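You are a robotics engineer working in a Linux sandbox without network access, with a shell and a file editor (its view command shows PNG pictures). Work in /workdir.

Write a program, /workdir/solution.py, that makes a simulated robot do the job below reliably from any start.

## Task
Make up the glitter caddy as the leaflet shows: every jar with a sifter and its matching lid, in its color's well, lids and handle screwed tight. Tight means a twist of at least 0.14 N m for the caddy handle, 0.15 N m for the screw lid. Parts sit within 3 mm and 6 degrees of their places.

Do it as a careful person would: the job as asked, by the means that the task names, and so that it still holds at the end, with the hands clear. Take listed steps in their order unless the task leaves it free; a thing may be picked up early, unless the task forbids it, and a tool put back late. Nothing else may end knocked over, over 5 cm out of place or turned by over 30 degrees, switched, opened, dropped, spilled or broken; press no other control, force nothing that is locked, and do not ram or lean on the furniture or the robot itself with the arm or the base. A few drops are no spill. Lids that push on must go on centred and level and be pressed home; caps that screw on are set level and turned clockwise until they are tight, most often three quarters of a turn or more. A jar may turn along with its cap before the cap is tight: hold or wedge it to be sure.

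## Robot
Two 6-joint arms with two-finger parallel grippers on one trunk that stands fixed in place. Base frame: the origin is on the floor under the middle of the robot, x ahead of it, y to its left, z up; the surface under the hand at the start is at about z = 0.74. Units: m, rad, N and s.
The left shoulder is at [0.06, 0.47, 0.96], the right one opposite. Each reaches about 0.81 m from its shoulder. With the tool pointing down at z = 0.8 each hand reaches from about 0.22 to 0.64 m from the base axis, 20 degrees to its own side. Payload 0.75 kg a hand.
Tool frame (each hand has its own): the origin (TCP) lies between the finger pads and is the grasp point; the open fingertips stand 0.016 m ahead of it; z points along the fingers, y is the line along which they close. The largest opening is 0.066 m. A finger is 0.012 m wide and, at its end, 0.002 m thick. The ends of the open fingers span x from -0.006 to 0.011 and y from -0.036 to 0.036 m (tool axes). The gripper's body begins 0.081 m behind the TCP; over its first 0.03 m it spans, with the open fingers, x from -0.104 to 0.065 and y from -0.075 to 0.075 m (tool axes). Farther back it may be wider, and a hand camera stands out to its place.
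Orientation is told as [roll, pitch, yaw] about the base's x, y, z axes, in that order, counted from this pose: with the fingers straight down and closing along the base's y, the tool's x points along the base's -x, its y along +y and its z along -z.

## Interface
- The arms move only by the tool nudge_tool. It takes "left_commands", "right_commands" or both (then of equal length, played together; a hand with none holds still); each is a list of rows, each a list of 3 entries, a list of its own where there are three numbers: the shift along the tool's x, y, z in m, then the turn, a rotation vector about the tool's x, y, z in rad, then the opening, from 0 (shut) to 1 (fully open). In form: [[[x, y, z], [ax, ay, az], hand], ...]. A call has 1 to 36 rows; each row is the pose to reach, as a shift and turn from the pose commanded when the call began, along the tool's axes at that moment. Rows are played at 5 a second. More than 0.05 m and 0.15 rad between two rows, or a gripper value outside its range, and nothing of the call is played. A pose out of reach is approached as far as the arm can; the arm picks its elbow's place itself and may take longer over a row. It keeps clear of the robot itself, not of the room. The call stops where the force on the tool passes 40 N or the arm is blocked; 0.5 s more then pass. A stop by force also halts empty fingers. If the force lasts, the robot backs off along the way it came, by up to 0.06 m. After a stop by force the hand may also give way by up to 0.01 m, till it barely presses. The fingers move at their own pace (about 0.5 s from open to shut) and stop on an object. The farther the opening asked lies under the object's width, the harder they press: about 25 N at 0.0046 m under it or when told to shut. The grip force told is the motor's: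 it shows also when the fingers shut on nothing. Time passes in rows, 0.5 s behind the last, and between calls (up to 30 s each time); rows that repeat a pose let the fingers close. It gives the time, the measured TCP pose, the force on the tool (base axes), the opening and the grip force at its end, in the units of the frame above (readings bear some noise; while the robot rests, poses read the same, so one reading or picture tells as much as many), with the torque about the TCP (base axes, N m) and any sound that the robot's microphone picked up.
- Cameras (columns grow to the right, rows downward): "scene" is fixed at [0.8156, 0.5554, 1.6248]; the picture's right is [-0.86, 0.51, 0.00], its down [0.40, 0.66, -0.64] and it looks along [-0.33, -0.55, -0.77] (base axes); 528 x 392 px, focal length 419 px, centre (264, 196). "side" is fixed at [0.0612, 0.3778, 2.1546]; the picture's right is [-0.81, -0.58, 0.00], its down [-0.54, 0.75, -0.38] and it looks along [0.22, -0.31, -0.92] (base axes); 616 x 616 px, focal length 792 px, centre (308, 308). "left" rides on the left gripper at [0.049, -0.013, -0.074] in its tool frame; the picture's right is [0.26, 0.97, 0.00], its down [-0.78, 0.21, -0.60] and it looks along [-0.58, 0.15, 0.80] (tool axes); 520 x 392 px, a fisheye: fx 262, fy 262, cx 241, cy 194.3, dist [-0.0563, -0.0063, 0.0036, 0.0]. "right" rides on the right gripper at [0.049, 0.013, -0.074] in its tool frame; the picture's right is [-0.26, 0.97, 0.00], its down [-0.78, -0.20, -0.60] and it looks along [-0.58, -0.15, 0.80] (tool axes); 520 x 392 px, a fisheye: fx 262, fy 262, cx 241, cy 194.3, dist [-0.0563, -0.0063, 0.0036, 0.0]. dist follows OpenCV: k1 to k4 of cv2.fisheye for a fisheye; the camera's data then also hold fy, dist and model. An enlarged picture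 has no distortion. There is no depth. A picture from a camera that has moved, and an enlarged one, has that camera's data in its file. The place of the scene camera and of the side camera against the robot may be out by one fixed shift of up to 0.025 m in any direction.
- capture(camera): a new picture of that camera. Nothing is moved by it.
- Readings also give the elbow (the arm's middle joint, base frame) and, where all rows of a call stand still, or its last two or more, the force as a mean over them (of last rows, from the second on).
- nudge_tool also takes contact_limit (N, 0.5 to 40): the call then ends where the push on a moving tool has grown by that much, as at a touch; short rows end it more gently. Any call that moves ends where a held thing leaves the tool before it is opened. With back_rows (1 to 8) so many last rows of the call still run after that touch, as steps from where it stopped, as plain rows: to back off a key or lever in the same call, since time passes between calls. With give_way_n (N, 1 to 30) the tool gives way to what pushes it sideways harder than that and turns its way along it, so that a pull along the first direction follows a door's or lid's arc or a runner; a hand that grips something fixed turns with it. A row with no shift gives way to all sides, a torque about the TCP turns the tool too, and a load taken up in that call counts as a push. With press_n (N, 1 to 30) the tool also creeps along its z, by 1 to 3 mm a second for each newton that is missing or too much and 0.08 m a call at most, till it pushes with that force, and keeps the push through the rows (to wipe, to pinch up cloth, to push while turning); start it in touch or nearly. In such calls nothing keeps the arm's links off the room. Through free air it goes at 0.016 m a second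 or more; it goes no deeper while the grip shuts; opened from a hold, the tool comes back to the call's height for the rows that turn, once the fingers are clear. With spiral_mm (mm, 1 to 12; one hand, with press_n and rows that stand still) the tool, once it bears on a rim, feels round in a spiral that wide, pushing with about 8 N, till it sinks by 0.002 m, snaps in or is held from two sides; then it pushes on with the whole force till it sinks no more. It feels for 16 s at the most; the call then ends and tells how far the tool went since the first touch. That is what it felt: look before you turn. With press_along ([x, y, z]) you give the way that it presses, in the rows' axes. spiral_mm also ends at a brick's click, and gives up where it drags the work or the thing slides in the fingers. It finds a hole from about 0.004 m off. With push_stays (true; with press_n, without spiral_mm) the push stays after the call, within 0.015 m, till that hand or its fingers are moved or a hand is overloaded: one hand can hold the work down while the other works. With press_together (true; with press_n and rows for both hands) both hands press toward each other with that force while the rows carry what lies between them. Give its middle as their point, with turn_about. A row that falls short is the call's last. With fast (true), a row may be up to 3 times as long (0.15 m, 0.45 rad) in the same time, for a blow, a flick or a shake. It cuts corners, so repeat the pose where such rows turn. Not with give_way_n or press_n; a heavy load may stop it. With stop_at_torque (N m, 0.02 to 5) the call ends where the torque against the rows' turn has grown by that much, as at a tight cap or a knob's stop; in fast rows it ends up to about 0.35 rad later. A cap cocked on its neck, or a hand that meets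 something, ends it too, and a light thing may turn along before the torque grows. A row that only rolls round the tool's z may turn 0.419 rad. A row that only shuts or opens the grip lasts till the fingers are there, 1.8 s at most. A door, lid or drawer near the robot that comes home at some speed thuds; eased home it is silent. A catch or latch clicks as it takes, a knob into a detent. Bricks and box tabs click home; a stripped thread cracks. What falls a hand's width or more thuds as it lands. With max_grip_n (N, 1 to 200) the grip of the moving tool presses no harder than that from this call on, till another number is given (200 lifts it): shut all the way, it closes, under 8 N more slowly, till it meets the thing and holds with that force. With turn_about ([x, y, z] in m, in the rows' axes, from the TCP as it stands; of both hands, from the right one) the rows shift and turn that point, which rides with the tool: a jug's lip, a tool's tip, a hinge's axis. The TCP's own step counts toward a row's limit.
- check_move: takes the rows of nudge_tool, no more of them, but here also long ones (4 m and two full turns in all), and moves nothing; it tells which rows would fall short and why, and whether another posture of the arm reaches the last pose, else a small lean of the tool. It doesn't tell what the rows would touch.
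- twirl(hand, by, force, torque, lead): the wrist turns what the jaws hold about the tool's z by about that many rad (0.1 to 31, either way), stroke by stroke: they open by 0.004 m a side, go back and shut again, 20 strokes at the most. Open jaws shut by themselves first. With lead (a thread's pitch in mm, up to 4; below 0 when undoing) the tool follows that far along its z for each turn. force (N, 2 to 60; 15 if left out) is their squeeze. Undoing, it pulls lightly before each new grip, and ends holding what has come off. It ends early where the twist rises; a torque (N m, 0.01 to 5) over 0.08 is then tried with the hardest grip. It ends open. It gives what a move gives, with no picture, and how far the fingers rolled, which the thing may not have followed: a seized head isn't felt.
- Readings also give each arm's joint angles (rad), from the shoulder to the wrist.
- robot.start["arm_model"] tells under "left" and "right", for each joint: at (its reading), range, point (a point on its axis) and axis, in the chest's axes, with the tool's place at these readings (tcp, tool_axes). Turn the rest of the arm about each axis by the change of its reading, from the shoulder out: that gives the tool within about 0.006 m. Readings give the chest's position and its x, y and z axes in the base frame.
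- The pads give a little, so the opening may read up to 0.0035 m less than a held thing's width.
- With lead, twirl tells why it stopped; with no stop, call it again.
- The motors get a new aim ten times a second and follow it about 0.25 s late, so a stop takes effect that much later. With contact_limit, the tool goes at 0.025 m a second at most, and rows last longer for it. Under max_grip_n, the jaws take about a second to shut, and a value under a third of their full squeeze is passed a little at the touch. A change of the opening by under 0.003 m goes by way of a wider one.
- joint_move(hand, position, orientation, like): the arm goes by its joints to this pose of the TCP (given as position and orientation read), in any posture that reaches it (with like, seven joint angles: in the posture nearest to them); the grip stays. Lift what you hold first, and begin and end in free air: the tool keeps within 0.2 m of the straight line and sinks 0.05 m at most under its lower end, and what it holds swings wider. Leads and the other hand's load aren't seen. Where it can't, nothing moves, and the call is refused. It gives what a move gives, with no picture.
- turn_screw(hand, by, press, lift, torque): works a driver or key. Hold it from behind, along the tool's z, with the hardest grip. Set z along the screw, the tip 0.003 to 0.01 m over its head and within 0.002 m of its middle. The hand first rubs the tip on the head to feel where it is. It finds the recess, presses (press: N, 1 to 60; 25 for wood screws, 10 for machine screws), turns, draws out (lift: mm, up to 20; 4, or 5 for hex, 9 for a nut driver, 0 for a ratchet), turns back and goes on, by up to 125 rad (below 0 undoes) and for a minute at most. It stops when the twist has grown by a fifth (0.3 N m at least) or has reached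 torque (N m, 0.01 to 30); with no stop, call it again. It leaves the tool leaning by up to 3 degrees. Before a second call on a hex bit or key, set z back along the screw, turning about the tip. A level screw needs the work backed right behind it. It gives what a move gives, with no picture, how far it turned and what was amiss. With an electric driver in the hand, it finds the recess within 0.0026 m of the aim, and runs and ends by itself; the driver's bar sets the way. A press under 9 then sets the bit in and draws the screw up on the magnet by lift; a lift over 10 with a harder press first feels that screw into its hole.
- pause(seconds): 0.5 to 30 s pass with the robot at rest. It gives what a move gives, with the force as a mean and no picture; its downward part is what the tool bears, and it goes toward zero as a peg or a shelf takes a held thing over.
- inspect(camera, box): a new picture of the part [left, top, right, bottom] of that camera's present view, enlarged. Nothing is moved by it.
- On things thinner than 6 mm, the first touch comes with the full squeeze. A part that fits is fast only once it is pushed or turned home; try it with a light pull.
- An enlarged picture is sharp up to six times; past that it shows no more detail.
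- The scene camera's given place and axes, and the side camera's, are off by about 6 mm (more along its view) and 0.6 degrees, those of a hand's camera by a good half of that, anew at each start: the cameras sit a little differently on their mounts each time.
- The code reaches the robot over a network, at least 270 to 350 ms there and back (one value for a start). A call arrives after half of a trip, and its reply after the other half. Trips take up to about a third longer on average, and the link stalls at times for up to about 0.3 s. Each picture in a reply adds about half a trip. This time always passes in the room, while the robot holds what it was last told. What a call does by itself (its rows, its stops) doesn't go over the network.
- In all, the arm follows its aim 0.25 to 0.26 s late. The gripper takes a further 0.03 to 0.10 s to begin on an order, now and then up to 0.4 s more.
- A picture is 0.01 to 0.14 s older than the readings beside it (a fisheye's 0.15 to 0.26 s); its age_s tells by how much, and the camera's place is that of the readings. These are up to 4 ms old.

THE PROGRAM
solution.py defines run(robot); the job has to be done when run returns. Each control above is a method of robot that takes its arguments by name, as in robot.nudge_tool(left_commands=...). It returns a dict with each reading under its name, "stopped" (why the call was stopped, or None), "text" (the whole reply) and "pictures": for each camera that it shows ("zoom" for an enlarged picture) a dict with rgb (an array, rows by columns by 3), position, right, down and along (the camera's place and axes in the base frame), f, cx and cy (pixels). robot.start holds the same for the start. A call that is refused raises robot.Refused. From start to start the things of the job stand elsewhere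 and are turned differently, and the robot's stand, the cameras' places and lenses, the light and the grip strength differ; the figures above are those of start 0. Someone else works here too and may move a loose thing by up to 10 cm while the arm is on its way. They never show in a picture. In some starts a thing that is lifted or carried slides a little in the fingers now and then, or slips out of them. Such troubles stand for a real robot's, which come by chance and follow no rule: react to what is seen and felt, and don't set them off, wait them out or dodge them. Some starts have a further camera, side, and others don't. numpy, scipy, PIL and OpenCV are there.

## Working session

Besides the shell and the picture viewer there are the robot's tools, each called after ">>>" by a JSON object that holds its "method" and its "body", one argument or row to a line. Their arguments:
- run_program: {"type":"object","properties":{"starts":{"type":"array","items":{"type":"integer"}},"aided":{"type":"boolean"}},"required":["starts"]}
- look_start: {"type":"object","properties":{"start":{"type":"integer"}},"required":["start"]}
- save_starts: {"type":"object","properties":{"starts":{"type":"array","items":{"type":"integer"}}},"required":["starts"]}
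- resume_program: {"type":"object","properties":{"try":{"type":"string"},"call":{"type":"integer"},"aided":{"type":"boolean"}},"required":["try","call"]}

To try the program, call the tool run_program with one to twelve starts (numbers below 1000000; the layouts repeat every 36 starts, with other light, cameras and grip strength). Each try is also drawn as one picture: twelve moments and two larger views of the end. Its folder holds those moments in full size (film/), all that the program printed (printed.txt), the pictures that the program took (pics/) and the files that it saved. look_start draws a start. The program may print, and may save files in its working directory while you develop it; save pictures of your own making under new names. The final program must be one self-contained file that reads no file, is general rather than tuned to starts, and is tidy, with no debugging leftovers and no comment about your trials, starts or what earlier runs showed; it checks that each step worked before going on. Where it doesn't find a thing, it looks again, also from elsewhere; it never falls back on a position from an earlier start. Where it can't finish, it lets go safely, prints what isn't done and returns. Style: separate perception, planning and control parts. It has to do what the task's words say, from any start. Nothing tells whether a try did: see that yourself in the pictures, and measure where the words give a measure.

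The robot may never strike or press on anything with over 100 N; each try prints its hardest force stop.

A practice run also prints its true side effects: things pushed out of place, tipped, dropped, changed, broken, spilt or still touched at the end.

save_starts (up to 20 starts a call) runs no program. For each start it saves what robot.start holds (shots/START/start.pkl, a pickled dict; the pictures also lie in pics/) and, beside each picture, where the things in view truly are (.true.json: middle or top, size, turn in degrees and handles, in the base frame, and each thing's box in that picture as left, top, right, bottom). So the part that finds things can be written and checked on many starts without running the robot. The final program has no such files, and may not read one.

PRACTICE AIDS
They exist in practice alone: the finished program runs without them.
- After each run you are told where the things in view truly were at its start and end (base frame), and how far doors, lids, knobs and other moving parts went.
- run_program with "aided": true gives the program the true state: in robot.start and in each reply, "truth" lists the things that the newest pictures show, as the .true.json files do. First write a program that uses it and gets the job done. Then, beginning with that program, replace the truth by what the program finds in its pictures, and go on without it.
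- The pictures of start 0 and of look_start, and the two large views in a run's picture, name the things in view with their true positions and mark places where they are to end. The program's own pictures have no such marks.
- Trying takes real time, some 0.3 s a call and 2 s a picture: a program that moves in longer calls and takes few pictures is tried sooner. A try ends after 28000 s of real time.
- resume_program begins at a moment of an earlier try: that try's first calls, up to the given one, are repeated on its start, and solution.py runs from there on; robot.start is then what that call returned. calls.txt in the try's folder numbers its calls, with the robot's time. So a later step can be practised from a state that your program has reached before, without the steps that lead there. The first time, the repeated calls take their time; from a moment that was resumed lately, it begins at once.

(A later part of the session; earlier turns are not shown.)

```bash
cd /workdir && cat src/60_plan.py src/75_scout.py
```

```text
# ======================================================================
# Planning: grasps, places and paths
# ======================================================================

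SCREWING_SIDE, HELPING_SIDE = SIDES = "right", "left"
STATION_REACH = 0.505  # from the screwing arm's shoulder to the caddy's stud
LIFT = 0.06
STAND_OFF = Pose(p=[0.0, 0.0, -0.065])  # from a grasp to where the hand has a last look
SLANTS = np.radians([0, *np.ravel(np.outer([10, 20, 30, 38, 46, 55, 65, 78, 90, 102, 117, 134, 150, 165], [1, -1])), 180])
SEATING_SLANT = {JAR: np.radians([-21, 39]), SIFTER: np.radians([-21, 21]), LID: (-0.01, 0.01), HANDLE: (-0.01, 0.01)}
ROOM_TO_GRASP, ROOM_TO_LEAVE = 0.009, 0.005
MAKESHIFTS = ((ROOM_TO_GRASP, 0.0, 0.0), (0.004, 0.0, 0.8),  # room, rise, cost
              (0.004, 0.004, 1.2), (0.004, 0.008, 1.6), (0.004, 0.012, 2.2))


def holding(shape, slant):
    """A part's pose in the tool's frame when the fingers lean against its axis by the slant."""
    R = rotation([0, slant, 0]) @ np.diag([1.0, -1.0, -1.0])
    return Pose(R, PAD - R[:, 2] * np.interp(abs(slant), [0.8, 1.4], [shape.grip, shape.waist]))


def holds_for(part):
    """The ways to hold a part, with their slants. A disc on its edge may also be taken by its faces."""
    holds = [(slant, holding(part.shape, slant)) for slant in SLANTS]
    if part.shape in (LID, SIFTER) and abs(part.pose.z[2]) < 0.7:
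        holds += [(math.pi, Pose.along([0, way, 0], PAD + UP * part.shape.radius / 2)) for way in (-1, 1)]
    return holds


def open_gap(shape, hold, room):
    return min(FULL_GAP, shape.width(hold) + 2 * room)


def has_purchase(shape, hold):
    """Whether both fingers close on enough of a part that has this pose in the tool's frame."""
    return all(shape.penetration(hold.inverse() @ skin) > 0.0025 for skin in finger_skins(shape.width(hold) - 0.008))


def brought_to(tool, hold, goal):
    """The tool's pose, least changed, in which what it holds has the goal's place and axis."""
    return Pose(rotation_onto((tool @ hold).z, goal.z) @ (tool @ hold).R, goal.p) @ hold.inverse()


class Obstacles:
    """All that stands on the table, grown by a margin: the crowded parts in the caddy as they are, the rest as height maps."""

    def __init__(self, world, *without, across=0.003, above=0.0015):
        self.placed, self.margin = [part for part in world.others(*without) if part.placed], across
        self.sure, self.unsure, self.crowd = (cv2.dilate(layer, Grid.disc(across)) + above for layer in
                                              (world.heights(*without, *self.placed), world.clutter, world.heights(*without)))

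    @classmethod
    def for_travel(cls, world, load):
        """With wide margins, and wherever someone may have pushed a loose part since it was seen."""
        obstacles = cls(world, load, across=0.018, above=0.015)
        for part in world.loose:
            if part is not load:
                near = Grid.distances(part.pose.p) < 0.125
                obstacles.sure[near] = np.maximum(obstacles.sure[near], part.cloud[:, 2].max() + 0.01)
        return obstacles

    def cost(self, points):
        """About 1 for a solid collision; less for a graze, or where clutter only may be."""
        index, z = Grid.index(points), points[..., 2]
        sure = np.clip((self.sure[index] - z) / 0.004, 0, 1)
        unsure = np.clip((self.unsure[index] - z) / 0.008, 0, 1) * np.interp(z, [0.77, 0.84], [0.8, 0.2])
        close = points[self.crowd[index] > z]
        depths = [part.shape.penetration(part.pose.inverse() @ close) for part in self.placed] if len(close) else []
        crowded = np.interp(max(depths, default=-1.0), [-self.margin, 0.0, 0.02], [0.0, 0.25, 3.0])
        return float(sure.max() + unsure.max() + sure.mean() + unsure.mean() + crowded)


@dataclass
class Stance:
    cost: float
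    tool: Pose


def best_stance(chain, shape, pose, hold, room, obstacles, roll=0.0, failed=()):
    """The best way round a part's axis for the hand to hold it at this pose, with room to open, if there is one."""
    stances, points = [], np.concatenate([gripper_points(open_gap(shape, hold, room)), *finger_skins(shape.width(hold))])
    for turn in np.arange(24) * math.pi / 12:
        tool = pose @ Pose(rotation(UP * turn)) @ hold.inverse()
        if tool.z[2] < 0.1 and all(map(chain.reaches, (tool, tool.raised(LIFT), tool @ STAND_OFF))):
            joints = chain.inverse(tool)
            if abs(joints[5]) < 2.7:
                approach = tool @ points - np.outer([0, 0.015, 0.035], tool.z)[:, None]
                strain = 8 * max(0.0, chain.stretch(tool) - 0.93) + 0.1 * abs(joints[3]) + 0.04 * abs(joints[5] - roll)
                strain += 0.7 * sum(norm(tool.step_to(other) * [10, 10, 10, 1, 1, 1]) < 0.3 for other in failed)
                stances.append(Stance(10 * obstacles.cost(approach) + strain + (1 + tool.z[2]), tool))
    return min(stances, key=lambda stance: stance.cost, default=None)


@dataclass
class Grasp(Stance):
    side: str
    slant: float
    hold: Pose
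    gap: float


@dataclass
class Transfer:
    """One arm takes a part at the grasp and brings it to the goal."""
    cost: float
    grasp: Grasp
    goal: Pose
    seats: bool


class Planner:
    TOLERABLE = 5.0

    def __init__(self, world, chains):
        self.world, self.chains = world, chains
        self.failed = []  # the stances that were tried since a part was last picked up

    def release(self, part, side, hold, goal, obstacles, roll=0.0):
        """How to hold a part at a goal. On the mat it may be let go from a little higher."""
        goal = goal if self.world.over_caddy(goal.p) else goal.raised(0.005)
        return best_stance(self.chains[side], part.shape, goal, hold, ROOM_TO_LEAVE, obstacles, roll, self.failed)

    def grasps(self, part, obstacles):
        """The best grasp for each arm and slant; with a narrower opening or higher up where there is little room."""
        shape = part.shape
        for (side, chain), (slant, hold) in itertools.product(self.chains.items(), holds_for(part)):
            found = []
            for room, rise, cost in MAKESHIFTS:
                stance = best_stance(chain, shape, part.pose.raised(rise), hold, room, obstacles, failed=self.failed)
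                if not stance or not has_purchase(shape, held := stance.tool.inverse() @ part.pose):
                    break
                found.append(Grasp(stance.cost + cost, stance.tool, side, slant, held, open_gap(shape, hold, room)))
                if stance.cost < 1.0:
                    break
            yield from sorted(found, key=lambda grasp: grasp.cost)[:1]

    def transfer(self, part, keep_out=None):
        """The next move of a part: to its seat if one grasp does it, else to a better spot on the mat.

        With keep_out (points), it only moves away from those."""
        world, others = self.world, Obstacles(self.world, part)
        grasps = list(self.grasps(part, others))

        def options(goal, chosen, extra, obstacles=others):
            for grasp in chosen:
                if release := self.release(part, grasp.side, grasp.hold, goal, obstacles):
                    yield Transfer(grasp.cost + release.cost + 0.5 * abs(grasp.slant) + extra, grasp, goal, seats=not extra)

        def stages():
            if keep_out is None:
                low, high = SEATING_SLANT[part.shape]
                yield options(world.seat(part), [grasp for grasp in grasps if low < grasp.slant < high], 0.0,
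                              Obstacles(world, part, *world.under(part)))
            spots = self._free_spots(part, keep_out)
            for cost, spot in spots:
                yield options(world.rest(part, UP, spot), grasps, 1.5 + cost)
            for cost, spot in spots[:5] if part.pose.z[2] < -0.3 else ():
                yield options(world.rest(part, -UP, spot), grasps, 6.0 + cost)
            for (cost, spot), axis in itertools.product(spots[:15], circle(6)) if part.pose.z[2] < 0.8 else ():
                goal = world.rest(part, axis, spot)
                if (righting := self._righting_cost(part, goal, others)) < self.TOLERABLE:
                    yield options(goal, grasps, 1.5 + cost + righting + 1.5 * (part.pose.z[2] > -0.3))

        found = []
        for count, stage in enumerate(stages()):
            found += stage
            if count % 5 == 0 and any(option.cost < self.TOLERABLE - 2 * option.seats for option in found):
                break
        return min(found, key=lambda option: option.cost, default=None)

    def blocker(self, part, grasp):
        """A loose neighbour without which a part would be much easier to take than by this grasp."""
        def cost_without(other):
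            return min([grasp.cost] + [option.cost for option in self.grasps(part, Obstacles(self.world, part, other))])
        neighbours = [other for other in self.world.covers(part.pose.p, part) if not other.placed and grasp.cost > 2]
        return next((other for other in neighbours if cost_without(other) < grasp.cost - 1.5), None)

    def _righting_cost(self, part, lying, obstacles):
        """What it will take to stand a part upright from a pose on its side."""
        upright = self.world.rest(part, UP, lying.p)
        stances = ([self.release(part, side, holding(part.shape, slant), pose, obstacles) for pose in (lying.raised(-0.005), upright)]
                   for side in SIDES for slant in np.radians([-46, 46]))
        return min((grasp.cost + release.cost for grasp, release in stances if grasp and release), default=math.inf)

    def put_down(self, part, side, hold):
        """A free spot, upright or else lying, for a part that is in the hand."""
        obstacles = Obstacles(self.world, part)
        for axis in (UP, *circle(4), -UP, part.pose.z):
            for _, spot in self._free_spots(part):
                goal = self.world.rest(part, axis, spot)
                release = self.release(part, side, hold, goal, obstacles)
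                if release and release.cost < self.TOLERABLE:
                    return goal
        return None

    def _free_spots(self, part, keep_out=None):
        """Roomy spots on the mat with their costs, those first that the screwing arm reaches best."""
        taken = (self.world.heights(part) > MAT_TOP + 0.002) | (self.world.clutter > 0)
        room = ndimage.distance_transform_edt(~taken) * Grid.CELL
        for point in [self.world.caddy.p] if keep_out is None else keep_out:
            room = np.minimum(room, Grid.distances(point) - CADDY_RADIUS - 0.01)
        reach = Grid.distances(self.chains[SCREWING_SIDE].shoulder)
        costs = 20 * np.maximum(0.06 - room, 0) + 6 * np.maximum(reach - 0.53, 0) + Grid.distances(part.pose.p)
        costs += 0.1 * sum(Grid.distances(tool.p) < 0.08 for tool in self.failed)
        costs[(room < 0.036) | (self.world.mat.margin < 0.028)] = np.inf
        spots = []
        while len(spots) < 30 and np.isfinite(costs.min()):
            cell = np.unravel_index(costs.argmin(), costs.shape)
            spots.append((costs[cell], Grid.POINTS[cell]))
            costs[Grid.distances(Grid.POINTS[cell]) < 0.05] = np.inf
        return spots

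    def caddy_track(self):
        """Points from the caddy to where one hand reaches every well from straight above."""
        world, helper = self.world, self.chains[HELPING_SIDE]
        allowed = (Grid.distances(self.chains[SCREWING_SIDE].shoulder) < STATION_REACH) & (world.mat.margin > 0.08)
        clear = ndimage.distance_transform_edt(world.clutter == 0) * Grid.CELL

        def cost(track):
            return (norm(level(track[-1] - helper.shoulder)) + 0.02 * len(self.in_the_way(track))
                    + max(0.0, CADDY_RADIUS - Grid.at(world.mat.margin, track[-1]))
                    + 3 * max(0.0, CADDY_RADIUS + 0.01 - Grid.at(clear, track[-1])))

        stations = Grid.POINTS[::2, ::2][allowed[::2, ::2]] + UP * world.caddy.p[2]
        return min((np.linspace(world.caddy.p, station, 8) for station in stations), key=cost)

    def caddy_in_reach(self):
        return norm(level(self.world.caddy.p - self.chains[SCREWING_SIDE].shoulder)) < STATION_REACH + 0.012

    def in_the_way(self, track):
        def gap(part):
            return np.linalg.norm(level(track[:, None] - [*part.ends, part.pose.p]), axis=2).min() - CADDY_RADIUS - part.shape.radius
        return [part for part in self.world.loose if gap(part) < (0.022 if part.shape is HANDLE else 0.012)]

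    def sequence(self):
        """All parts in the leaflet's order, each kind beginning with the well that is hardest to reach.

        The sifters are alike, so those near the helping arm are given the wells near it."""
        world, helper, screwer = self.world, self.chains[HELPING_SIDE].shoulder, self.chains[SCREWING_SIDE].shoulder
        jars = sorted(world.jars, key=lambda jar: -norm(world.seat(jar).p - helper))
        sifters = sorted(world.sifters, key=lambda sifter: -norm(sifter.pose.p - helper) if sifter.pose else 0)
        for sifter, jar in zip(sifters, jars):
            sifter.well = jar.well
        lids = sorted(world.lids, key=lambda lid: -norm(world.caddy @ well_centre(lid.well) - screwer))
        return [*jars, *sifters, *lids, world.handle]


def route(chain, joints, goal, points, obstacles):
    """Joint angles from here to a pose, over what is in the way and no higher than that takes."""
    start, options = chain.forward(joints), []
    lowest = min(start.p[2], goal.p[2])
    for rise in np.arange(0, 0.3, 0.015):
        first, last = (chain.nearest(pose.raised(max(0.0, lowest + rise - pose.p[2]))) for pose in (start, goal))
        cruise = joint_steps(chain.inverse(first), chain.inverse(last), np.array([0.02, 0.03, 0.04, 0.08, 0.06, 0.15]))
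        poses = [chain.forward(step) for step in cruise]
        cost = obstacles.cost(np.array([pose @ points for pose in poses])) + any(map(chain.is_cramped, poses))
        options.append((cost + 0.5 * rise, first, cruise, last))
        if cost == 0:
            break
    _, first, cruise, last = min(options, key=lambda option: option[0])
    return chain.line(start, first) + cruise + chain.line(last, goal)


def is_high(tool):
    """Whether the gripper is above even the tallest part."""
    return (tool @ gripper_points(FULL_GAP))[:, 2].min() > MAT_TOP + HANDLE.length + 0.03


def viewpoint(chain, mount, point, distance, slant=0.2, swing=0.0):
    """A tool pose from which the hand's camera looks down at a point, as nearly as asked as the arm allows."""
    aim = unit(mount.z + 1.2 * UP)
    changes = lattice(([0.05, 0, 0], -8, 20), ([0, 0.3, 0], -4, 4), ([0, 0, 0.03], -2, 4))
    for tilt, turn, farther in changes[np.argsort(np.linalg.norm(changes * [1, 0.7, 6], axis=1))]:
        R = tool_axes(bearing(point - chain.shoulder) + swing + turn, slant + tilt - angle_between(aim, UP))
        tool = Pose(R, point - R @ (mount.p + (distance + farther) * aim))
        if chain.reaches(tool) and is_high(tool):
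            return tool
    return resting_pose(chain)


def resting_pose(chain):
    return Pose(tool_axes(0.0), chain.shoulder + [0.3, 0.0, 0.06])


def peeping_pose(eye, tool, point, closeness):
    """The tool, shifted a little so that its camera sees the point past what it holds."""
    camera = tool @ eye.mount
    sight = unit(tool.z + closeness * camera.z)
    shift = level(point - camera.p - sight * (point - camera.p)[2] / min(sight[2], -0.5))
    poses = [tool.shifted(unit(shift) * min(norm(shift), most)) for most in (0.06, 0.04, 0.02)]
    return next(filter(eye.chain.reaches, map(eye.chain.nearest, poses)), tool)


def calibration_postures(eye, point, count):
    """Postures, high over everything, whose views of a point tell most about an arm's errors."""
    chain, mount, options = eye.chain, eye.mount, []
    for pitch, lean, roll, distance in itertools.product((0, 0.35, 0.7, 1.0), (-0.35, 0, 0.35),
                                                         (-1.6, -0.8, 0, 0.8, 1.6), (0.22, 0.26, 0.3, 0.36)):
        R = tool_axes(bearing(point - chain.shoulder), pitch) @ rotation([lean, 0, 0]) @ rotation([0, 0, roll])
        tool = Pose(R, point - R @ (mount.p + distance * unit(mount.z + 0.6 * UP)))
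        steep = unit((tool @ mount).p - point)[2] > 0.6
        if steep and is_high(tool) and chain.reaches(tool) and tool.p[0] < point[0] + 0.02:
            joints = chain.inverse(tool)
            gains = np.c_[eye.sensitivity(joints, point) * HandEye.SPREAD, np.diag([0.05, 0.05, 0.05, 0, 0, 0.1])]
            gains /= SIGHTING_NOISE[:, None]
            options.append((joints, gains.T @ gains))
    known, postures = np.eye(18), []
    while options and len(postures) < count:
        joints, gain = options.pop(int(np.argmax([np.linalg.slogdet(known + option[1])[1] for option in options])))
        known = known + gain
        postures.append(joints)
    return sorted(postures, key=lambda joints: joints[5])


# ======================================================================
# Control: looking
# ======================================================================

class Scout:
    """Takes the hands' cameras where they are needed and keeps the world up to date."""

    SWEEPS = {"right": [(0.36, -0.1), (0.36, -0.32), (0.36, -0.54), (0.63, -0.54), (0.63, -0.32), (0.63, -0.1)],
              "left": [(0.36, 0.38), (0.63, 0.38), (0.63, 0.12), (0.36, 0.12)]}

    def __init__(self, hands, world):
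        self.hands, self.world = hands, world

    def look(self, arm, point, distance, radius, slant=0.2, swing=0.0):
        arm.opening = 1.0
        self.hands.travel(arm, viewpoint(arm.chain, arm.eye.mount, point, distance, slant, swing))
        return arm.zoom(point, radius)

    def sweep(self, side, swing=0.0):
        """Pictures of all of the table on one side."""
        arm = self.hands.take(side)
        return [self.look(arm, np.array([x, y + 0.1 * swing, MAT_TOP]), 0.42, 0.23, swing=swing) for x, y in self.SWEEPS[side]]

    def get_bearings(self):
        """Finds out where the hands and their cameras truly are, and what lies where."""
        for swing in (0.0, 0.5, -0.5):
            views, sightings = [], []
            for side in SIDES:
                swept = self.sweep(side, swing)
                self.hands.working.eye.balance(swept)
                views += swept
                sightings += self._tour(self.hands.working, [view for view, _ in sightings[-1:]] or swept)
            if len(sightings) >= 10:
                self.world.caddy, misses = calibrate([arm.eye for arm in self.hands.arms.values()], sightings)
                if max(misses) < 0.002:
                    break
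        if self.world.caddy is None:
            raise Setback("the caddy wasn't found")
        views = [view.eye.corrected(view) for view in views]
        self.world.mat = Mat(views)
        for arm in self.hands.arms.values():
            arm.chain.wall = self.world.mat.corner[1] - TABLE_BORDER
        self._take_stock(views)

    def _tour(self, arm, views):
        """Sightings of the caddy, which is somewhere in the views, from telling postures."""
        caddy = max(map(find_caddy, views), key=lambda fit: fit.support * fit.visible)
        sightings = []
        for joints in calibration_postures(arm.eye, caddy.pose.p, 6) if caddy.support > 0.4 else ():
            arm.swing(joints)
            for radius in (0.135, 0.3):
                view = arm.zoom(caddy.pose.p, radius)
                fit = find_caddy(view)
                if fit.support > 0.55 and fit.visible > 0.7:
                    sightings.append((view, view.pose.inverse() @ fit.pose))
                    break
        return sightings

    def _take_stock(self, views):
        self.world.find_parts(views)
        self.world.clutter = find_clutter(views, self.world.mat, self.world.clouds())

    def find(self, parts):
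        """Looks all over the table, from new angles each time, till these parts are found."""
        for swing in (0.6, -0.6, 0.0):
            if all(part.pose for part in parts):
                return
            first = self.hands.working.side
            self._take_stock([view for side in sorted(SIDES, key=lambda side: side != first) for view in self.sweep(side, swing)])

    def _views_round(self, arm, point, distance, radius):
        return [self.look(arm, point, distance, radius, slant, swing) for slant, swing in ((0.55, 0.8), (0.05, 0.0), (0.55, -0.8))]

    def look_round(self, arm, point, distance=0.3, radius=0.17):
        """Looks at the surroundings of a point from three sides."""
        self.world.find_parts(self._views_round(arm, point, distance, radius))

    def examine(self, part):
        """Finds out afresh, from close by, how a part lies."""
        part.lose()
        self.look_round(self.hands.take_nearest(part.last_spot), part.last_spot, 0.24, 0.06 + 0.6 * part.shape.length)

    def locate(self, part):
        """Makes sure that it is known how a part lies, well enough to plan its grasp."""
        if not part.pose and part.last_spot is not None and self.world.over_caddy(part.last_spot):
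            self.examine(part)
        self.find([part])
        if not part.pose:
            raise Missing(f"the {part} wasn't found")
        if self.world.is_awkward(part):
            self.examine(part)
        if not part.pose:
            raise Setback(f"the {part} isn't where it seemed to be")

    def spot(self, arm, part):
        """Makes sure from close by where a loose part is."""
        view, spread = arm.zoom(part.ends, 0.04), freedom(0.003, 0.0015, 0.03, 0.03)
        fit, upturned = (fit_near([view], self.world.edges(part, pose), pose, spread, around(0.008, 0.002))
                         for pose in (part.pose, part.pose.upturned()))
        if self.world.over_caddy(part.pose.p) and fit.length < 0.06:
            return  # hidden behind its neighbours, but it has just been examined
        if upturned.support > max(fit.support + 0.08, PLAIN[part.shape]):
            part.pose = upturned.pose
            raise Setback(f"the {part} lies the other way up")
        self._update(part, fit, SEEN[part.shape] * (0.9 if self.world.is_awkward(part) else 1.15))

    @staticmethod
    def _update(part, fit, least):
        if fit.support < least:
            part.lose()
            raise Setback(f"the {part} isn't where it was")
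        part.pose = fit.pose

    def check_hold(self, arm, view=None):
        """Updates where the load sits between the fingers; True if it is plainly about where it was."""
        part, before = arm.load, arm.load.ends
        views = self.world.unringed([view or arm.zoom(part.ends, 0.04)], part, part.pose.p)
        fit = max((fit_held(part, views, arm.pose, hold) for hold in {arm.first_hold, arm.hold}), key=lambda fit: fit.worth)
        if fit.support > HELD:
            part.pose, arm.hold = fit.pose, arm.pose.inverse() @ fit.pose
        return fit.support > SEEN[part.shape] and max(map(norm, part.ends - before)) < 0.005

    def check_caddy(self, views):
        """Follows small shifts of the caddy."""
        world = self.world
        fit = fit_near(views, unhidden(ring_edges, world.caddy, world.covers(world.caddy.p)), world.caddy,
                       freedom(0.003, 0.0, yaw=0.04), around(0.006, yaw=0.08))
        if fit.support < 0.45:
            raise Setback("the caddy isn't where it was")
        world.move_caddy(fit.pose)

    def find_caddy_again(self, arm):
        world = self.world
        for distance, swing in ((0.28, 0.0), (0.42, 0.6), (0.42, -0.6)):
            view = self.look(arm, world.caddy.p, distance, 0.6 * distance, swing=swing)
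            rough = find_caddy(view).pose
            starts = world.caddy, Pose(rotation(UP * bearing(rough.R[:, 0])), [*rough.p[:2], world.caddy.p[2]])
            edges = unhidden(ring_edges, world.caddy, [part for part in world.parts if part.placed])
            fit = max((fit_near([view], edges, start, freedom(0.008, 0.0, yaw=0.1), around(0.012, yaw=0.12))
                       for start in starts), key=lambda fit: fit.support)
            if fit.support > 0.55:
                world.move_caddy(fit.pose)
                return
        raise Setback("the caddy wasn't found")

    def centre(self, view, part):
        """Updates where a placed part stands within the play of its seat."""
        start = self.world.seat(part) if part.shape is JAR else part.pose
        fit = fit_edges([view], self.world.edges(part, start), start, freedom(0.001, 0.0), (0.0035, 0.002))
        self._update(part, fit, -1.0 if part.shape is JAR else HELD)  # from above, a jar hardly stands out from its ring

    def measure(self, views, part):
        """Updates the pose of a part that has been let go at its seat."""
        self._update(part, self.world.fit_seated(part, views, part.pose.p), SEATED[part.shape])

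    def confirm(self, views, parts):
        """Counts parts as done if the pictures show them in their places."""
        self.check_caddy(views)
        for part in parts:
            self.measure(views, part)
            if not self.world.sits(part):
                part.lose()
                raise Setback(f"the {part} doesn't sit in its place")
            self.world.settle(part)

    def check_result(self):
        """Has a last look at the finished caddy."""
        world, arm = self.world, self.hands.working
        self.find_caddy_again(arm)
        self.confirm(self._views_round(arm, world.caddy.p + UP * 0.04, 0.27, 0.12), [*world.lids, world.handle])
```

```bash
cd /workdir && cat tools/spy.py; ls tools; cut -c1-150 runs/060_start820417/calls.txt | sed -n 1,5p
```

```text
# ---------------- development wrapper (not part of the solution) ----------------
import builtins, pickle, time, traceback
np.set_printoptions(precision=1, suppress=True, linewidth=200)
_log = open('log.txt', 'w'); _events = []; _moves = []
def log(*a): builtins.print(*a, file=_log, flush=True)
def _ps(P): return 'None' if P is None else '%s ax%s' % (np.round(P.p * 1000, 1), np.round(np.degrees(np.arcsin(np.clip(P.z[:2], -1, 1))), 1) if abs(P.z[2]) > .8 else np.round(P.z * 10, 1))
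class Spy:
    def __init__(s, robot): s.rb = robot; s.start = robot.start; s.Refused = robot.Refused; s.truth = robot.start.get('truth'); s.n = 0; s.t = 0
    def __getattr__(s, name):
        def f(**k):
            s.n += 1
            try: r = getattr(s.rb, name)(**k)
            except s.Refused as e: log(' #%d REFUSED' % s.n, name, e); raise
            if r.get('truth'): s.truth = r['truth']
            h = k.get('hand') or ('left' if 'left_commands' in k else 'right' if 'right_commands' in k else None)
            o = {a[:5]: round(b, 2) for a, b in k.items() if a not in ('left_commands', 'right_commands', 'position', 'orientation', 'like', 'hand', 'camera', 'box')}
            if h and h + '_position' in r:
                s.t = r['time_s']
                ex = [l[:150] for l in r['text'].split('\n') if not l.startswith(('left_', 'right_', 'chest', 'time_s', 'left joints', 'right joints', 'stopped', 'stops so far'))]
                a = _job.hands.arms[h]; m = a.chain.inverse(Pose(Rotation.from_euler('xyz', r[h + '_orientation']).as_matrix() @ TOOL_DOWN, r[h + '_position']))
                _moves.append((s.n, h, name, len(k.get(h + '_commands', [])), a.motors, a.command, m, bool(o), a.load and a.load.shape.name, [f.name for f in traceback.extract_stack() if f.name != 'g'][-7:-3]))
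                log('  #%d' % s.n, name[:5], h[0], len(k.get(h + '_commands', [])), o or '', 't%.0f' % r['time_s'], np.round(a.chain.forward(m + a.eye.offsets).p * 1000, 1), 'q6 %.2f' % m[5], 'F', np.round(r[h + '_wrist_force']).astype(int), 'Tz %.2f' % r[h + '_ft_torque'][2], 'gap %.1f/%.0f' % (r[h + '_finger_gap'] * 1000, r[h + '_finger_force']), (r['stopped'] or '')[:130], ex or '')
            return r
        return f
def _true(shape, p):
    if not _spy.truth or p is None: return ''
    c = [t for t in _spy.truth if shape in t['name']]
    if not c: return ''
    t = min(c, key=lambda t: norm(_G[0] @ np.array(t['centre']) - p))
    if shape == 'lid' and norm(_G[0] @ np.array(t['centre']) - p) > .04: return ''
    return 'TRUE d%s tilt %s yaw %s' % (np.round((_G[0] @ np.array(t['centre']) - p) * 1000, 1), t['tilt'], t['yaw'])
def _true_caddy():
    b = [t for t in _spy.truth if 'base' in t['name']][0]; R0 = rotation([0, 0, np.radians(b['yaw'] + 90)]); return Pose(R0, np.array(b['centre']) + [0, 0, .005] - .0059 * R0[:, 0])
_G = [Pose()]
def _wrap(owner, name, before=None, after=None):
    f = owner[name] if isinstance(owner, dict) else getattr(owner, name)
    def g(*a, **k):
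        if before: before(*a, **k)
        r = f(*a, **k)
        if after: after(r, *a, **k)
        return r
    if isinstance(owner, dict): owner[name] = g
    else: setattr(owner, name, g)
def _raw(P): return None if P is None else (P.R, P.p)
def _zoomed(v, arm, *a):
    W = _job.world
    _events.append(dict(n=_spy.n, who=[f.name for f in traceback.extract_stack() if f.name not in ('g', '_zoomed')][-3:], cam=_raw(v.pose), cast=v.cast, tool=_raw(arm.pose), side=arm.side, motors=v.motors, load=W.parts.index(arm.load) if arm.load else None, hold=_raw(arm.hold), caddy=_raw(W.caddy), parts=[(_raw(p.pose), p.placed, p.well) for p in W.parts], truth=_spy.truth, G=_raw(_G[0]), gap=arm.gap))
    log('  #%d zoom' % _spy.n, _events[-1]['who'][-2:])
def _calibrated(r, eyes, S):
    log('CAL', _ps(r[0]), 'misses', np.array(r[1]) * 1000, *[e.errors * np.r_[[57.3] * 6, [1000] * 3, [57.3] * 3] for e in eyes])
def _stock(r, s, views):
    W = _job.world
    if _spy.truth:
        A, B = [], []
        for p in W.loose:
            c = [np.array(t['centre']) for t in _spy.truth if p.shape.name in t['name'] and norm(t['centre'] - p.pose.p) < .02]
            if c and p.shape is not HANDLE: A.append(c[0]); B.append(p.pose.p)
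        if len(A) > 5:
            A, B = np.array(A), np.array(B); a, b = A - A.mean(0), B - B.mean(0)
            R = rotation(UP * math.atan2(np.sum(np.cross(a, b)[:, 2]), np.sum(a[:, :2] * b[:, :2]))); _G[0] = Pose(R, level(B.mean(0) - R @ A.mean(0)))
    for p in W.parts:
        if not p.placed: log('STOCK', p.paint, p.shape.name, _ps(p.pose), _true(p.shape.name, p.pose and p.pose.p))
    pickle.dump(dict(clutter=np.float16(W.clutter), margin=np.float16(W.mat.margin), openness=np.float16(W.mat.openness)), open('map%d.pkl' % _spy.n, 'wb'))
_last = [None]
def _near(r, *a): _last[0] = r
def _sup(): return 'sup %.2f vis %.2f' % (_last[0].support, _last[0].visible)
_wrap(Arm, 'zoom', after=_zoomed)
_wrap(globals(), 'calibrate', after=_calibrated)
_wrap(globals(), 'fit_near', after=_near)
_wrap(Scout, '_take_stock', after=_stock)
_wrap(Scout, 'look_round', after=lambda r, s, a, p, *k: [log('ROUND', q.paint, q.shape.name, _ps(q.pose), _true(q.shape.name, q.pose and q.pose.p)) for q in s.world.parts if not q.placed and (not q.pose or q.last_spot is not None and norm(q.pose.p - p) < .25)])
_wrap(Scout, 'spot', after=lambda r, s, a, p: log(' spot', _sup(), _ps(p.pose), _true(p.shape.name, p.pose and p.pose.p)))
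_wrap(Scout, 'check_hold', after=lambda r, s, a, *v: log(' hold', _sup(), 'grip pt', np.round(a.hold @ (UP * a.load.shape.grip) * 1000, 1), 'ax', np.degrees([math.atan2(-a.hold.z[0], -a.hold.z[2]), a.hold.z[1]]), _ps(a.load.pose), _true(a.load.shape.name, a.load.pose.p)))
_wrap(World, 'move_caddy', before=lambda w, P: log(' caddy', _sup() if _last[0] else '', 'step', w.caddy.step_to(P)[[0, 1, 2, 5]] * [1e3, 1e3, 1e3, 57.3], 'TRUE d%s' % (P.step_to(_G[0] @ _true_caddy())[[0, 1, 2, 5]] * [1e3, 1e3, 1e3, 57.3]) if _spy.truth else ''))
_wrap(Scout, 'centre', after=lambda r, s, v, p, *w: log(' centre', p.shape.name, _sup(), 'off seat', (p.pose.p - s.world.seat(p).p) * 1000, _true(p.shape.name, p.pose.p)))
_wrap(Scout, 'measure', after=lambda r, s, v, p: log(' measure', p.shape.name, _sup(), _ps(s.world.seat(p).inverse() @ p.pose), _true(p.shape.name, p.pose.p)))
_wrap(Arm, 'line_up', after=lambda r, a, P, way, tol, point=PAD: log(' lined', (a.pose @ point - P @ point) * 1000))
_wrap(Planner, 'transfer', after=lambda T, s, p, *k: T and log('PICK t%.0f' % _spy.t, p.paint, p, _ps(p.pose), T.grasp.side, 'cost %.1f/%.1f slant %.0f gap %.0f' % (T.grasp.cost, T.cost, np.degrees(T.grasp.slant), T.grasp.gap * 1000), 'seat' if T.seats else _ps(T.goal)))
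_wrap(globals(), 'fit_loose', after=lambda r, p, v, *a: log('  # loose', p.paint, p.shape.name, '%.2f vis %.1f' % (r.support, r.visible), _ps(r.pose)))
_wrap(Handler, 'insert', after=lambda r, h, a: log(' inserted', (a.load.pose.p - h.world.seat(a.load).p) * 1000, _true(a.load.shape.name, a.load.pose.p)))
_wrap(Handler, 'drag_caddy', before=lambda h, s: log('DRAG', s * 1000))
_setbacks = []
def _sb(s, *a): Exception.__init__(s, *a); _setbacks.append(a[0]); log('SETBACK #%d' % _spy.n, *a, _sup() if _last[0] else '')
Setback.__init__ = _sb
def _made(r, j, robot):
    global _job; _job = j
_wrap(Job, '__init__', after=_made)
import os, zlib
_big = {}; _goal = [0]
class _P(pickle.Pickler):
    def persistent_id(s, o):
        if isinstance(o, Spy): return ('robot', '')
        if isinstance(o, Shape): return ('glob', o.name.upper())
        if isinstance(o, type) and globals().get(o.__name__) is o and o.__module__ == Pose.__module__: return ('glob', o.__name__)
        if isinstance(o, np.ndarray) and o.size > 50000:
            key = 'big%08x.npz' % zlib.crc32(o.tobytes())
            if not os.path.exists(key): np.savez_compressed(key, a=o)
            return ('big', key)
class _U(pickle.Unpickler):
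    def persistent_load(s, k): return _spy if k[0] == 'robot' else globals()[k[1]] if k[0] == 'glob' else np.load(s.folder + '/' + k[1])['a']
def _checkpoint(j, subject, step, *a):
    log('STEP #%d' % _spy.n, step.__name__ if step.__name__ != 'g' else '', subject)
    if _goal[0] and sum(p.placed for p in j.world.parts) >= _goal[0]: raise Setback('enough')
    with open('state%d.pkl' % _spy.n, 'wb') as f: _P(f).dump((j, _raw(_G[0])))
_wrap(Job, '_attempt', before=_checkpoint)
_sequence = Planner.sequence
def _kept(s):
    if not hasattr(s, 'kept'): s.kept = _sequence(s)
    return s.kept
Planner.sequence = _kept
_run = run
def run(robot):
    global _spy, _job; _spy = Spy(robot); t = time.process_time()
    if robot.start.get('time_s', 1) > 0 or 'arm_model' not in robot.start:
        now = robot.pause(seconds=.5)['time_s']
        folder, n, _ = min([l.split() for l in open('/workdir/resume.txt')], key=lambda l: abs(float(l[2]) - now)); folder = '/workdir/runs/' + folder
        u = _U(open('%s/state%s.pkl' % (folder, n), 'rb')); u.folder = folder; _job, G = u.load(); _G[0] = Pose(*G); _spy.n = int(n)
        Job.__init__ = lambda s, robot: setattr(s, '__dict__', _job.__dict__); _job.tries.clear(); _goal[0] = sum(p.placed for p in _job.world.parts) + 1
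    if os.path.exists('/workdir/hook.py') and _goal[0]: exec(open('/workdir/hook.py').read(), globals())
    if os.path.exists('/workdir/inject.py') and not _goal[0]: exec(open('/workdir/inject.py').read(), globals())
    try: _run(_spy)
    except Exception: log(traceback.format_exc()); builtins.print(traceback.format_exc()[-500:])
    pickle.dump(_events, open('events.pkl', 'wb')); pickle.dump(_moves, open('moves.pkl', 'wb'))
    builtins.print('done %d/16, calls %d, pictures %d, cpu %.0f s, setbacks %d' % (sum(p.done for p in _job.world.parts), _spy.n, len(_events), time.process_time() - t, len(_setbacks)))
a1.py
a3.py
b2.py
b3.py
b4.py
b5.py
b6.py
b7.py
b8.py
bench.py
body.py
body2.py
bs.py
cal.py
cal2.py
cases.py
clut.py
colstat.py
data.py
dev.py
ed.py
ev.py
f1.py
f2.py
flip.py
g1.py
g2.py
h1.py
h2.py
j1.py
j2.py
jar.py
kin.py
last.py
lay.py
lidstat.py
map.py
mark.sh
mont.py
mv.py
ortho.py
p1.py
p2.py
pick.py
pickstat.py
pk.py
pl.py
pnp0.py
refind.py
relyaw.py
s1.py
s2.py
seatstat.py
show.py
spy.py
st.py
sv.py
t1.py
t2.py
t3.py
t4.py
t5.py
t_caddy.py
t_caddy2.py
tune.py
twstat.py
unused.py
zstat.py
1 0.9 s joint_move
2 5.0 s nudge_tool
3 6.0 s joint_move
4 8.7 s nudge_tool
5 9.0 s inspect
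```

```bash
cd /workdir && cat src/70_arm.py src/50_chain.py
```

```text
# ======================================================================
# Control: the arms
# ======================================================================

class Setback(Exception):
    """A step didn't work out; it can be tried again after a new look."""
    penalty = 0  # further tries that it uses up


class Missing(Setback):
    """A search of the whole table was in vain."""
    penalty = 6


class Arm:
    """Moves one hand through true poses, allowing for its joints' offsets, sag and friction."""

    ROWS_PER_CALL = 36

    def __init__(self, robot, side):
        self.robot, self.side = robot, side
        self.chain = Chain(robot.start["arm_model"][side], np.round(robot.start["chest position"], 3))
        self.eye = HandEye(self.chain)
        self.opening = 1.0
        self.command = None  # the motors' aim
        self.adrift = True  # the aim is lost after a stop or a move by feel
        self.load = None  # the part in the hand
        self.hold = self.first_hold = None  # its pose in the tool's frame, now and when it was picked up
        self._read(robot.start)
        self.lens = self.eye.view(robot.start["pictures"][side], self.motors, self.gap)

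    @property
    def joints(self):
        return self.motors + self.eye.offsets

    @property
    def pose(self):
        return self.chain.forward(self.joints)

    def _read(self, reply):
        turn = Rotation.from_euler("xyz", reply[f"{self.side}_orientation"]).as_matrix()
        self._stand_at(self.chain.inverse(Pose(turn @ TOOL_DOWN, reply[f"{self.side}_position"])))
        self.gap = reply[f"{self.side}_finger_gap"]
        self.squeeze = reply[f"{self.side}_finger_force"]

    def _stand_at(self, motors):
        self.motors = motors
        if self.load:
            self.load.pose = self.pose @ self.hold

    def _call(self, name, **arguments):
        try:
            return getattr(self.robot, name)(**arguments)
        except self.robot.Refused as reason:
            self.adrift = True
            raise Setback(f"the robot refused a call: {reason}") from reason

    def _nudge(self, steps, **feel):
        """Plays rows of six numbers and returns why they were stopped, if they were."""
        rows = [[step[:3].tolist(), step[3:].tolist(), self.opening] for step in steps]
        reply = self._call("nudge_tool", **{f"{self.side}_commands": rows}, **feel)
        self._read(self._call("pause", seconds=1.0) if reply["stopped"] and not feel else reply)
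        stopped = reply["stopped"] or ("a pose was out of reach" if "out of reach" in reply["text"] else "")
        self.adrift |= bool(feel or stopped)
        if self.load and not self.holds(self.load.shape.width(self.hold)):
            part, self.load = self.load, None
            if not part.placed:
                part.lose()
            raise Setback(f"the {part} slipped out of the fingers")
        return stopped

    def _lag_limits(self, motors):
        """How far each joint trails its command while its angle rises, and while it falls."""
        load = norm((self.chain.links(motors)[2][3] - self.chain.shoulder)[:2]) / 0.52
        return (np.radians([-0.1, 1.3 * load - 0.85, 0.0, -0.12, -0.15, -0.15]),
                np.radians([0.1, 1.9 * load**2, 0.4, 0.12, 0.25, 0.1]))

    def _commands(self, path):
        """Motor commands that take up each joint's slack along a path of true joint angles."""
        motors, (least, most) = self.motors, self._lag_limits(self.motors)
        lag = np.clip(motors - self.command, least - 0.012, most + 0.012)  # any more is a push on something
        for joints in path:
            change = np.clip(joints - self.eye.offsets, *self.chain.ends.T) - motors
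            motors = motors + change
            slack = np.where(change > 0, *self._lag_limits(motors)) - lag
            rate = np.where(slack * change < 0, 5.0, 0.1) * np.abs(change)
            lag = lag + np.clip(slack, -rate, rate)
            yield motors - lag

    def relax(self):
        """Aims the motors so that the hand stays where it is without pushing."""
        self.command = self.motors - np.mean(self._lag_limits(self.motors), axis=0)
        aim, sign = self.chain.forward(self.command), self.chain.handedness
        with suppress(Setback):  # refused close to the robot's body; the next move tries again
            reply = self._call("joint_move", hand=self.side, position=aim.p.tolist(),
                               orientation=Rotation.from_matrix(aim.R @ TOOL_DOWN).as_euler("xyz").tolist(),
                               like=np.insert(self.command * [sign, 1, 1, sign, 1, sign], 2, 0.0).tolist())
            self._read(reply)
            self.adrift = bool(reply["stopped"])

    def follow(self, path, stride=0.04):
        """Goes through true joint angles and eases into the last."""
        if self.adrift:
            self.relax()
        stops = [self.command]
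        for command in self._commands(path):
            stops += joint_steps(stops[-1], command, 0.04)
        poses = [self.chain.forward(stop) for stop in stops]
        steps = np.array([a.step_to(b) for a, b in zip(poses, poses[1:])])
        lengths = np.maximum(np.linalg.norm(steps[:, :3], axis=1) / stride, np.linalg.norm(steps[:, 3:], axis=1) / 0.135)
        marks = np.r_[0, np.cumsum(lengths + 1e-6)]
        to_go = np.r_[np.arange(0.9, marks[-1], 1.0)[::-1], [d for d in (0.35, 0.1) if d < marks[-1]], 0]
        rows = list(np.column_stack([np.interp(marks[-1] - to_go, marks, joint) for joint in np.transpose(stops)]))
        while rows:
            aim = self.chain.forward(self.command)
            steps = [aim.step_to(self.chain.forward(row)) for row in rows[:self.ROWS_PER_CALL]]
            steps = list(itertools.takewhile(lambda step: norm(step[3:]) < 2.0, steps))
            self.command, rows = rows[len(steps) - 1], rows[len(steps):]
            if stopped := self._nudge(steps):
                raise Setback(stopped)

    def move(self, pose, stride=0.02):
        self.follow(self.chain.line(self.pose, self.chain.nearest(pose)), stride)

    def swing(self, joints):
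        self.follow(joint_steps(self.joints, joints, 0.1))

    def line_up(self, pose, way, tolerance, point=PAD):
        """Creeps along a way up to a pose, till a point of the tool is on that line or the way is blocked."""
        self.move(pose.shifted(-0.008 * way))
        for distance in (0.006, 0.004, 0.003, 0.002, 0.001, 0.0):
            miss = self.pose @ point - pose @ point
            if norm(np.cross(miss, way)) < tolerance or norm(miss) > 0.018:
                return
            self.move(pose.shifted(-distance * way), 0.01)

    def jiggle_down(self, height, play):
        """Goes to and fro, keeping up its push on the load, till the hand sinks under a height; True if it does."""
        for way in heading(bearing(self.chain.shoulder - self.pose.p) + np.radians([0, 90, 45, -45])):
            if play and self.pose.p[2] > height:
                step = np.r_[play * way @ self.chain.forward(self.command).R, np.zeros(3)]
                self._nudge(np.outer(np.sin(np.linspace(0, 2 * math.pi, 13)[1:]), step))
        return self.pose.p[2] <= height

    def grip(self, gap):
        self.opening = min(1.0, gap / FULL_GAP)
        self._nudge([np.zeros(6)] * 2)

    def holds(self, width):
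        return 0.65 * width < self.gap < width + 0.002

    def let_go(self):
        if self.adrift:
            self.relax()
        part, self.load = self.load, None
        self.grip(open_gap(part.shape, self.hold, ROOM_TO_LEAVE) if part else self.gap + 2 * ROOM_TO_GRASP)

    def roll_to(self, roll):
        """Rolls the open hand on the spot."""
        if self.adrift:
            self.relax()
        angles = joint_steps(0.0, roll - self.joints[5], 0.4)
        self.command = self.command + np.eye(6)[5] * angles[-1]
        self._nudge([np.eye(6)[5] * angle for angle in angles])

    def twist(self, angle, pace, press, torque):
        """Presses on the load and turns it clockwise by up to the angle; True if the torque was met."""
        if self.adrift:
            self.relax()
        start, pivot = self.load.pose, level(self.hold.p)
        angles = np.r_[np.zeros(2), np.arange(pace, min(angle, self.chain.limits[5, 1] - self.motors[5]), pace)]
        steps = [np.r_[pivot - rotation(UP * angle) @ pivot, UP * angle] for angle in angles]
        stopped = self._nudge(steps, press_n=press, stop_at_torque=torque)
        if self.load.pose.p[2] > start.p[2] + 0.005:  # the robot has backed off, with all that hangs on the thread
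            self.move(brought_to(self.pose, self.hold, start), 0.005)
        return "torque" in stopped

    def zoom(self, points, radius):
        """An enlarged picture of what lies within the radius of some points."""
        lens, points = self.lens, np.atleast_2d(points)
        lens.pose = self.pose @ self.eye.mount
        pixels, radii = lens.project(points), np.array([[radius * lens.scale(point)] for point in points])
        low, high = np.min(pixels - radii, axis=0), np.max(pixels + radii, axis=0)
        half = min(np.max(high - low), lens.height) / 2
        middle = np.clip((low + high) / 2, half, np.array([lens.width, lens.height]) - half)
        reply = self._call("inspect", camera=self.side, box=[int(v) for v in np.r_[middle - half, middle + half]])
        view = self.eye.view(reply["pictures"]["zoom"], self.motors, self.gap)
        self._stand_at(view.motors)
        return view


class Hands:
    """Both arms; only one at a time works over the table."""

    def __init__(self, robot, world):
        self.world = world
        self.arms = {side: Arm(robot, side) for side in SIDES}
        self.working = self.arms[SCREWING_SIDE]

    def take(self, side):
        for arm in self.arms.values():
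            if arm.side != side:
                self.park(arm)
        self.working = self.arms[side]
        return self.working

    def take_nearest(self, point):
        return self.take(min(SIDES, key=lambda side: norm(point - self.arms[side].chain.shoulder)))

    def park(self, arm):
        rest = resting_pose(arm.chain)
        if norm(arm.pose.p - rest.p) > 0.03:
            self.travel(arm, rest)

    def travel(self, arm, goal):
        goal = arm.chain.nearest(goal)
        if self.world.mat is None:
            arm.swing(arm.chain.inverse(goal))
            return
        points = np.r_[gripper_points(FULL_GAP), arm.hold @ arm.load.shape.skin(0.012) if arm.load else [PAD]]
        arm.follow(route(arm.chain, arm.joints, goal, points, Obstacles.for_travel(self.world, arm.load)))


# ======================================================================
# Planning: the arm's kinematics
# ======================================================================

class Chain:
    """Waist, shoulder, elbow and a roll-pitch-roll wrist, sized from the robot's own model."""

    TOOL_IN_WRIST = np.array([[0.0, 0.0, 1.0], [0.0, 1.0, 0.0], [-1.0, 0.0, 0.0]])

    def __init__(self, model, chest):
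        moving = [0, 1, 3, 4, 5, 6]
        at, points = np.array(model["at"])[moving], np.array(model["point"])[moving]
        upper = points[2] - points[1]
        self.shoulder = points[1] + chest
        self.upper = norm(upper)
        self.fore = norm(points[4] - points[2])
        self.hand = norm(model["tcp"] - points[4])
        self.handedness = model["axis"][0][2]
        self.crank = math.atan2(upper[2], upper @ heading(self.handedness * at[0])) + at[1]
        self.ends = np.array(model["range"])[moving] + [0.04, -0.04]
        self.limits = self.ends + [0.08, -0.08]
        self.limits[1, 1] = self.ends[1, 1] = self.ends[1, 1] + 0.02
        self.limits[3] = (-1.9, 1.9)
        self.limits[4, 0] = 0.25
        self.wall = -0.65  # the least y that the hand may go to

    def links(self, joints):
        """The tool's pose, and each joint's axis and a point on it."""
        R, axes = np.eye(3), []
        for index, angle in zip((2, 1, 1, 0, 1, 0), joints - [0, 0, math.pi / 2, 0, 0, 0]):
            axes.append(R[:, index])
            R = R @ rotation(np.eye(3)[index] * angle)
        rise = self.crank - joints[1]
        elbow = self.shoulder + self.upper * (math.cos(rise) * heading(joints[0]) + math.sin(rise) * UP)
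        wrist = elbow + self.fore * axes[3]
        tool = Pose(R @ self.TOOL_IN_WRIST, wrist + self.hand * axes[5])
        return tool, np.array(axes), np.array([self.shoulder, self.shoulder, elbow, wrist, wrist, wrist])

    def forward(self, joints):
        return self.links(joints)[0]

    def stretch(self, pose):
        """The wrist's distance from the shoulder, as a share of the arm's length."""
        return norm(pose.p - self.hand * pose.z - self.shoulder) / (self.upper + self.fore)

    def inverse(self, pose):
        """The joint angles for a pose, whether or not they are allowed."""
        x, y, z = pose.p - self.hand * pose.z - self.shoulder
        span = min(math.hypot(x, y, z), self.upper + self.fore - 1e-6)
        at_shoulder = math.acos(min(1.0, (self.upper**2 + span**2 - self.fore**2) / (2 * self.upper * span)))
        at_elbow = math.acos(min(1.0, (self.upper**2 + self.fore**2 - span**2) / (2 * self.upper * self.fore)))
        waist, rise = math.atan2(y, x), math.atan2(z, math.hypot(x, y)) + at_shoulder
        droop = math.pi - at_elbow - rise
        M = (rotation(UP * waist) @ rotation([0, droop, 0])).T @ pose.R @ self.TOOL_IN_WRIST.T
        return np.array([waist, self.crank - rise, droop - self.crank + rise + math.pi / 2,
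                         math.atan2(M[1, 0], -M[2, 0]), math.acos(min(1.0, M[0, 0])), math.atan2(M[0, 1], M[0, 2])])

    def is_cramped(self, pose):
        """Whether the gripper would come too near the wall, the beam that carries the arms, or its own shoulder."""
        x, y, z = (pose @ gripper_points(FULL_GAP) - self.shoulder).T
        beam = np.hypot(np.maximum(x - 0.115, 0), np.maximum(z + 0.14, 0)) < 0.018
        return bool(np.any(beam | ((np.hypot(x, y) < 0.08) & (z < 0.03)) | (y + self.shoulder[1] < self.wall)))

    def reaches(self, pose):
        if not 0.25 < self.stretch(pose) < 0.975 or self.is_cramped(pose):
            return False
        joints = self.inverse(pose)
        return bool(np.all((joints > self.limits[:, 0]) & (joints < self.limits[:, 1])))

    def nearest(self, pose):
        """The pose, drawn in toward the shoulder where it is out of reach."""
        wrist = pose.p - self.hand * pose.z - self.shoulder
        limit = math.sqrt(max((0.975 * (self.upper + self.fore)) ** 2 - wrist[2] ** 2, 0.01))
        return pose.shifted(unit(level(wrist)) * min(0.0, limit - norm(wrist[:2])))

    def line(self, start, end):
        """Joint angles along the straight line between two poses."""
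        step = start.step_to(end)
        count = 1 + int(max(norm(step[:3]) / 0.012, norm(step[3:]) / 0.1))
        return [self.inverse(start.toward(end, (i + 1) / count)) for i in range(count)]


def joint_steps(start, end, step):
    return list(np.linspace(start, end, 2 + int(np.max(np.abs(end - start) / step)))[1:])
```

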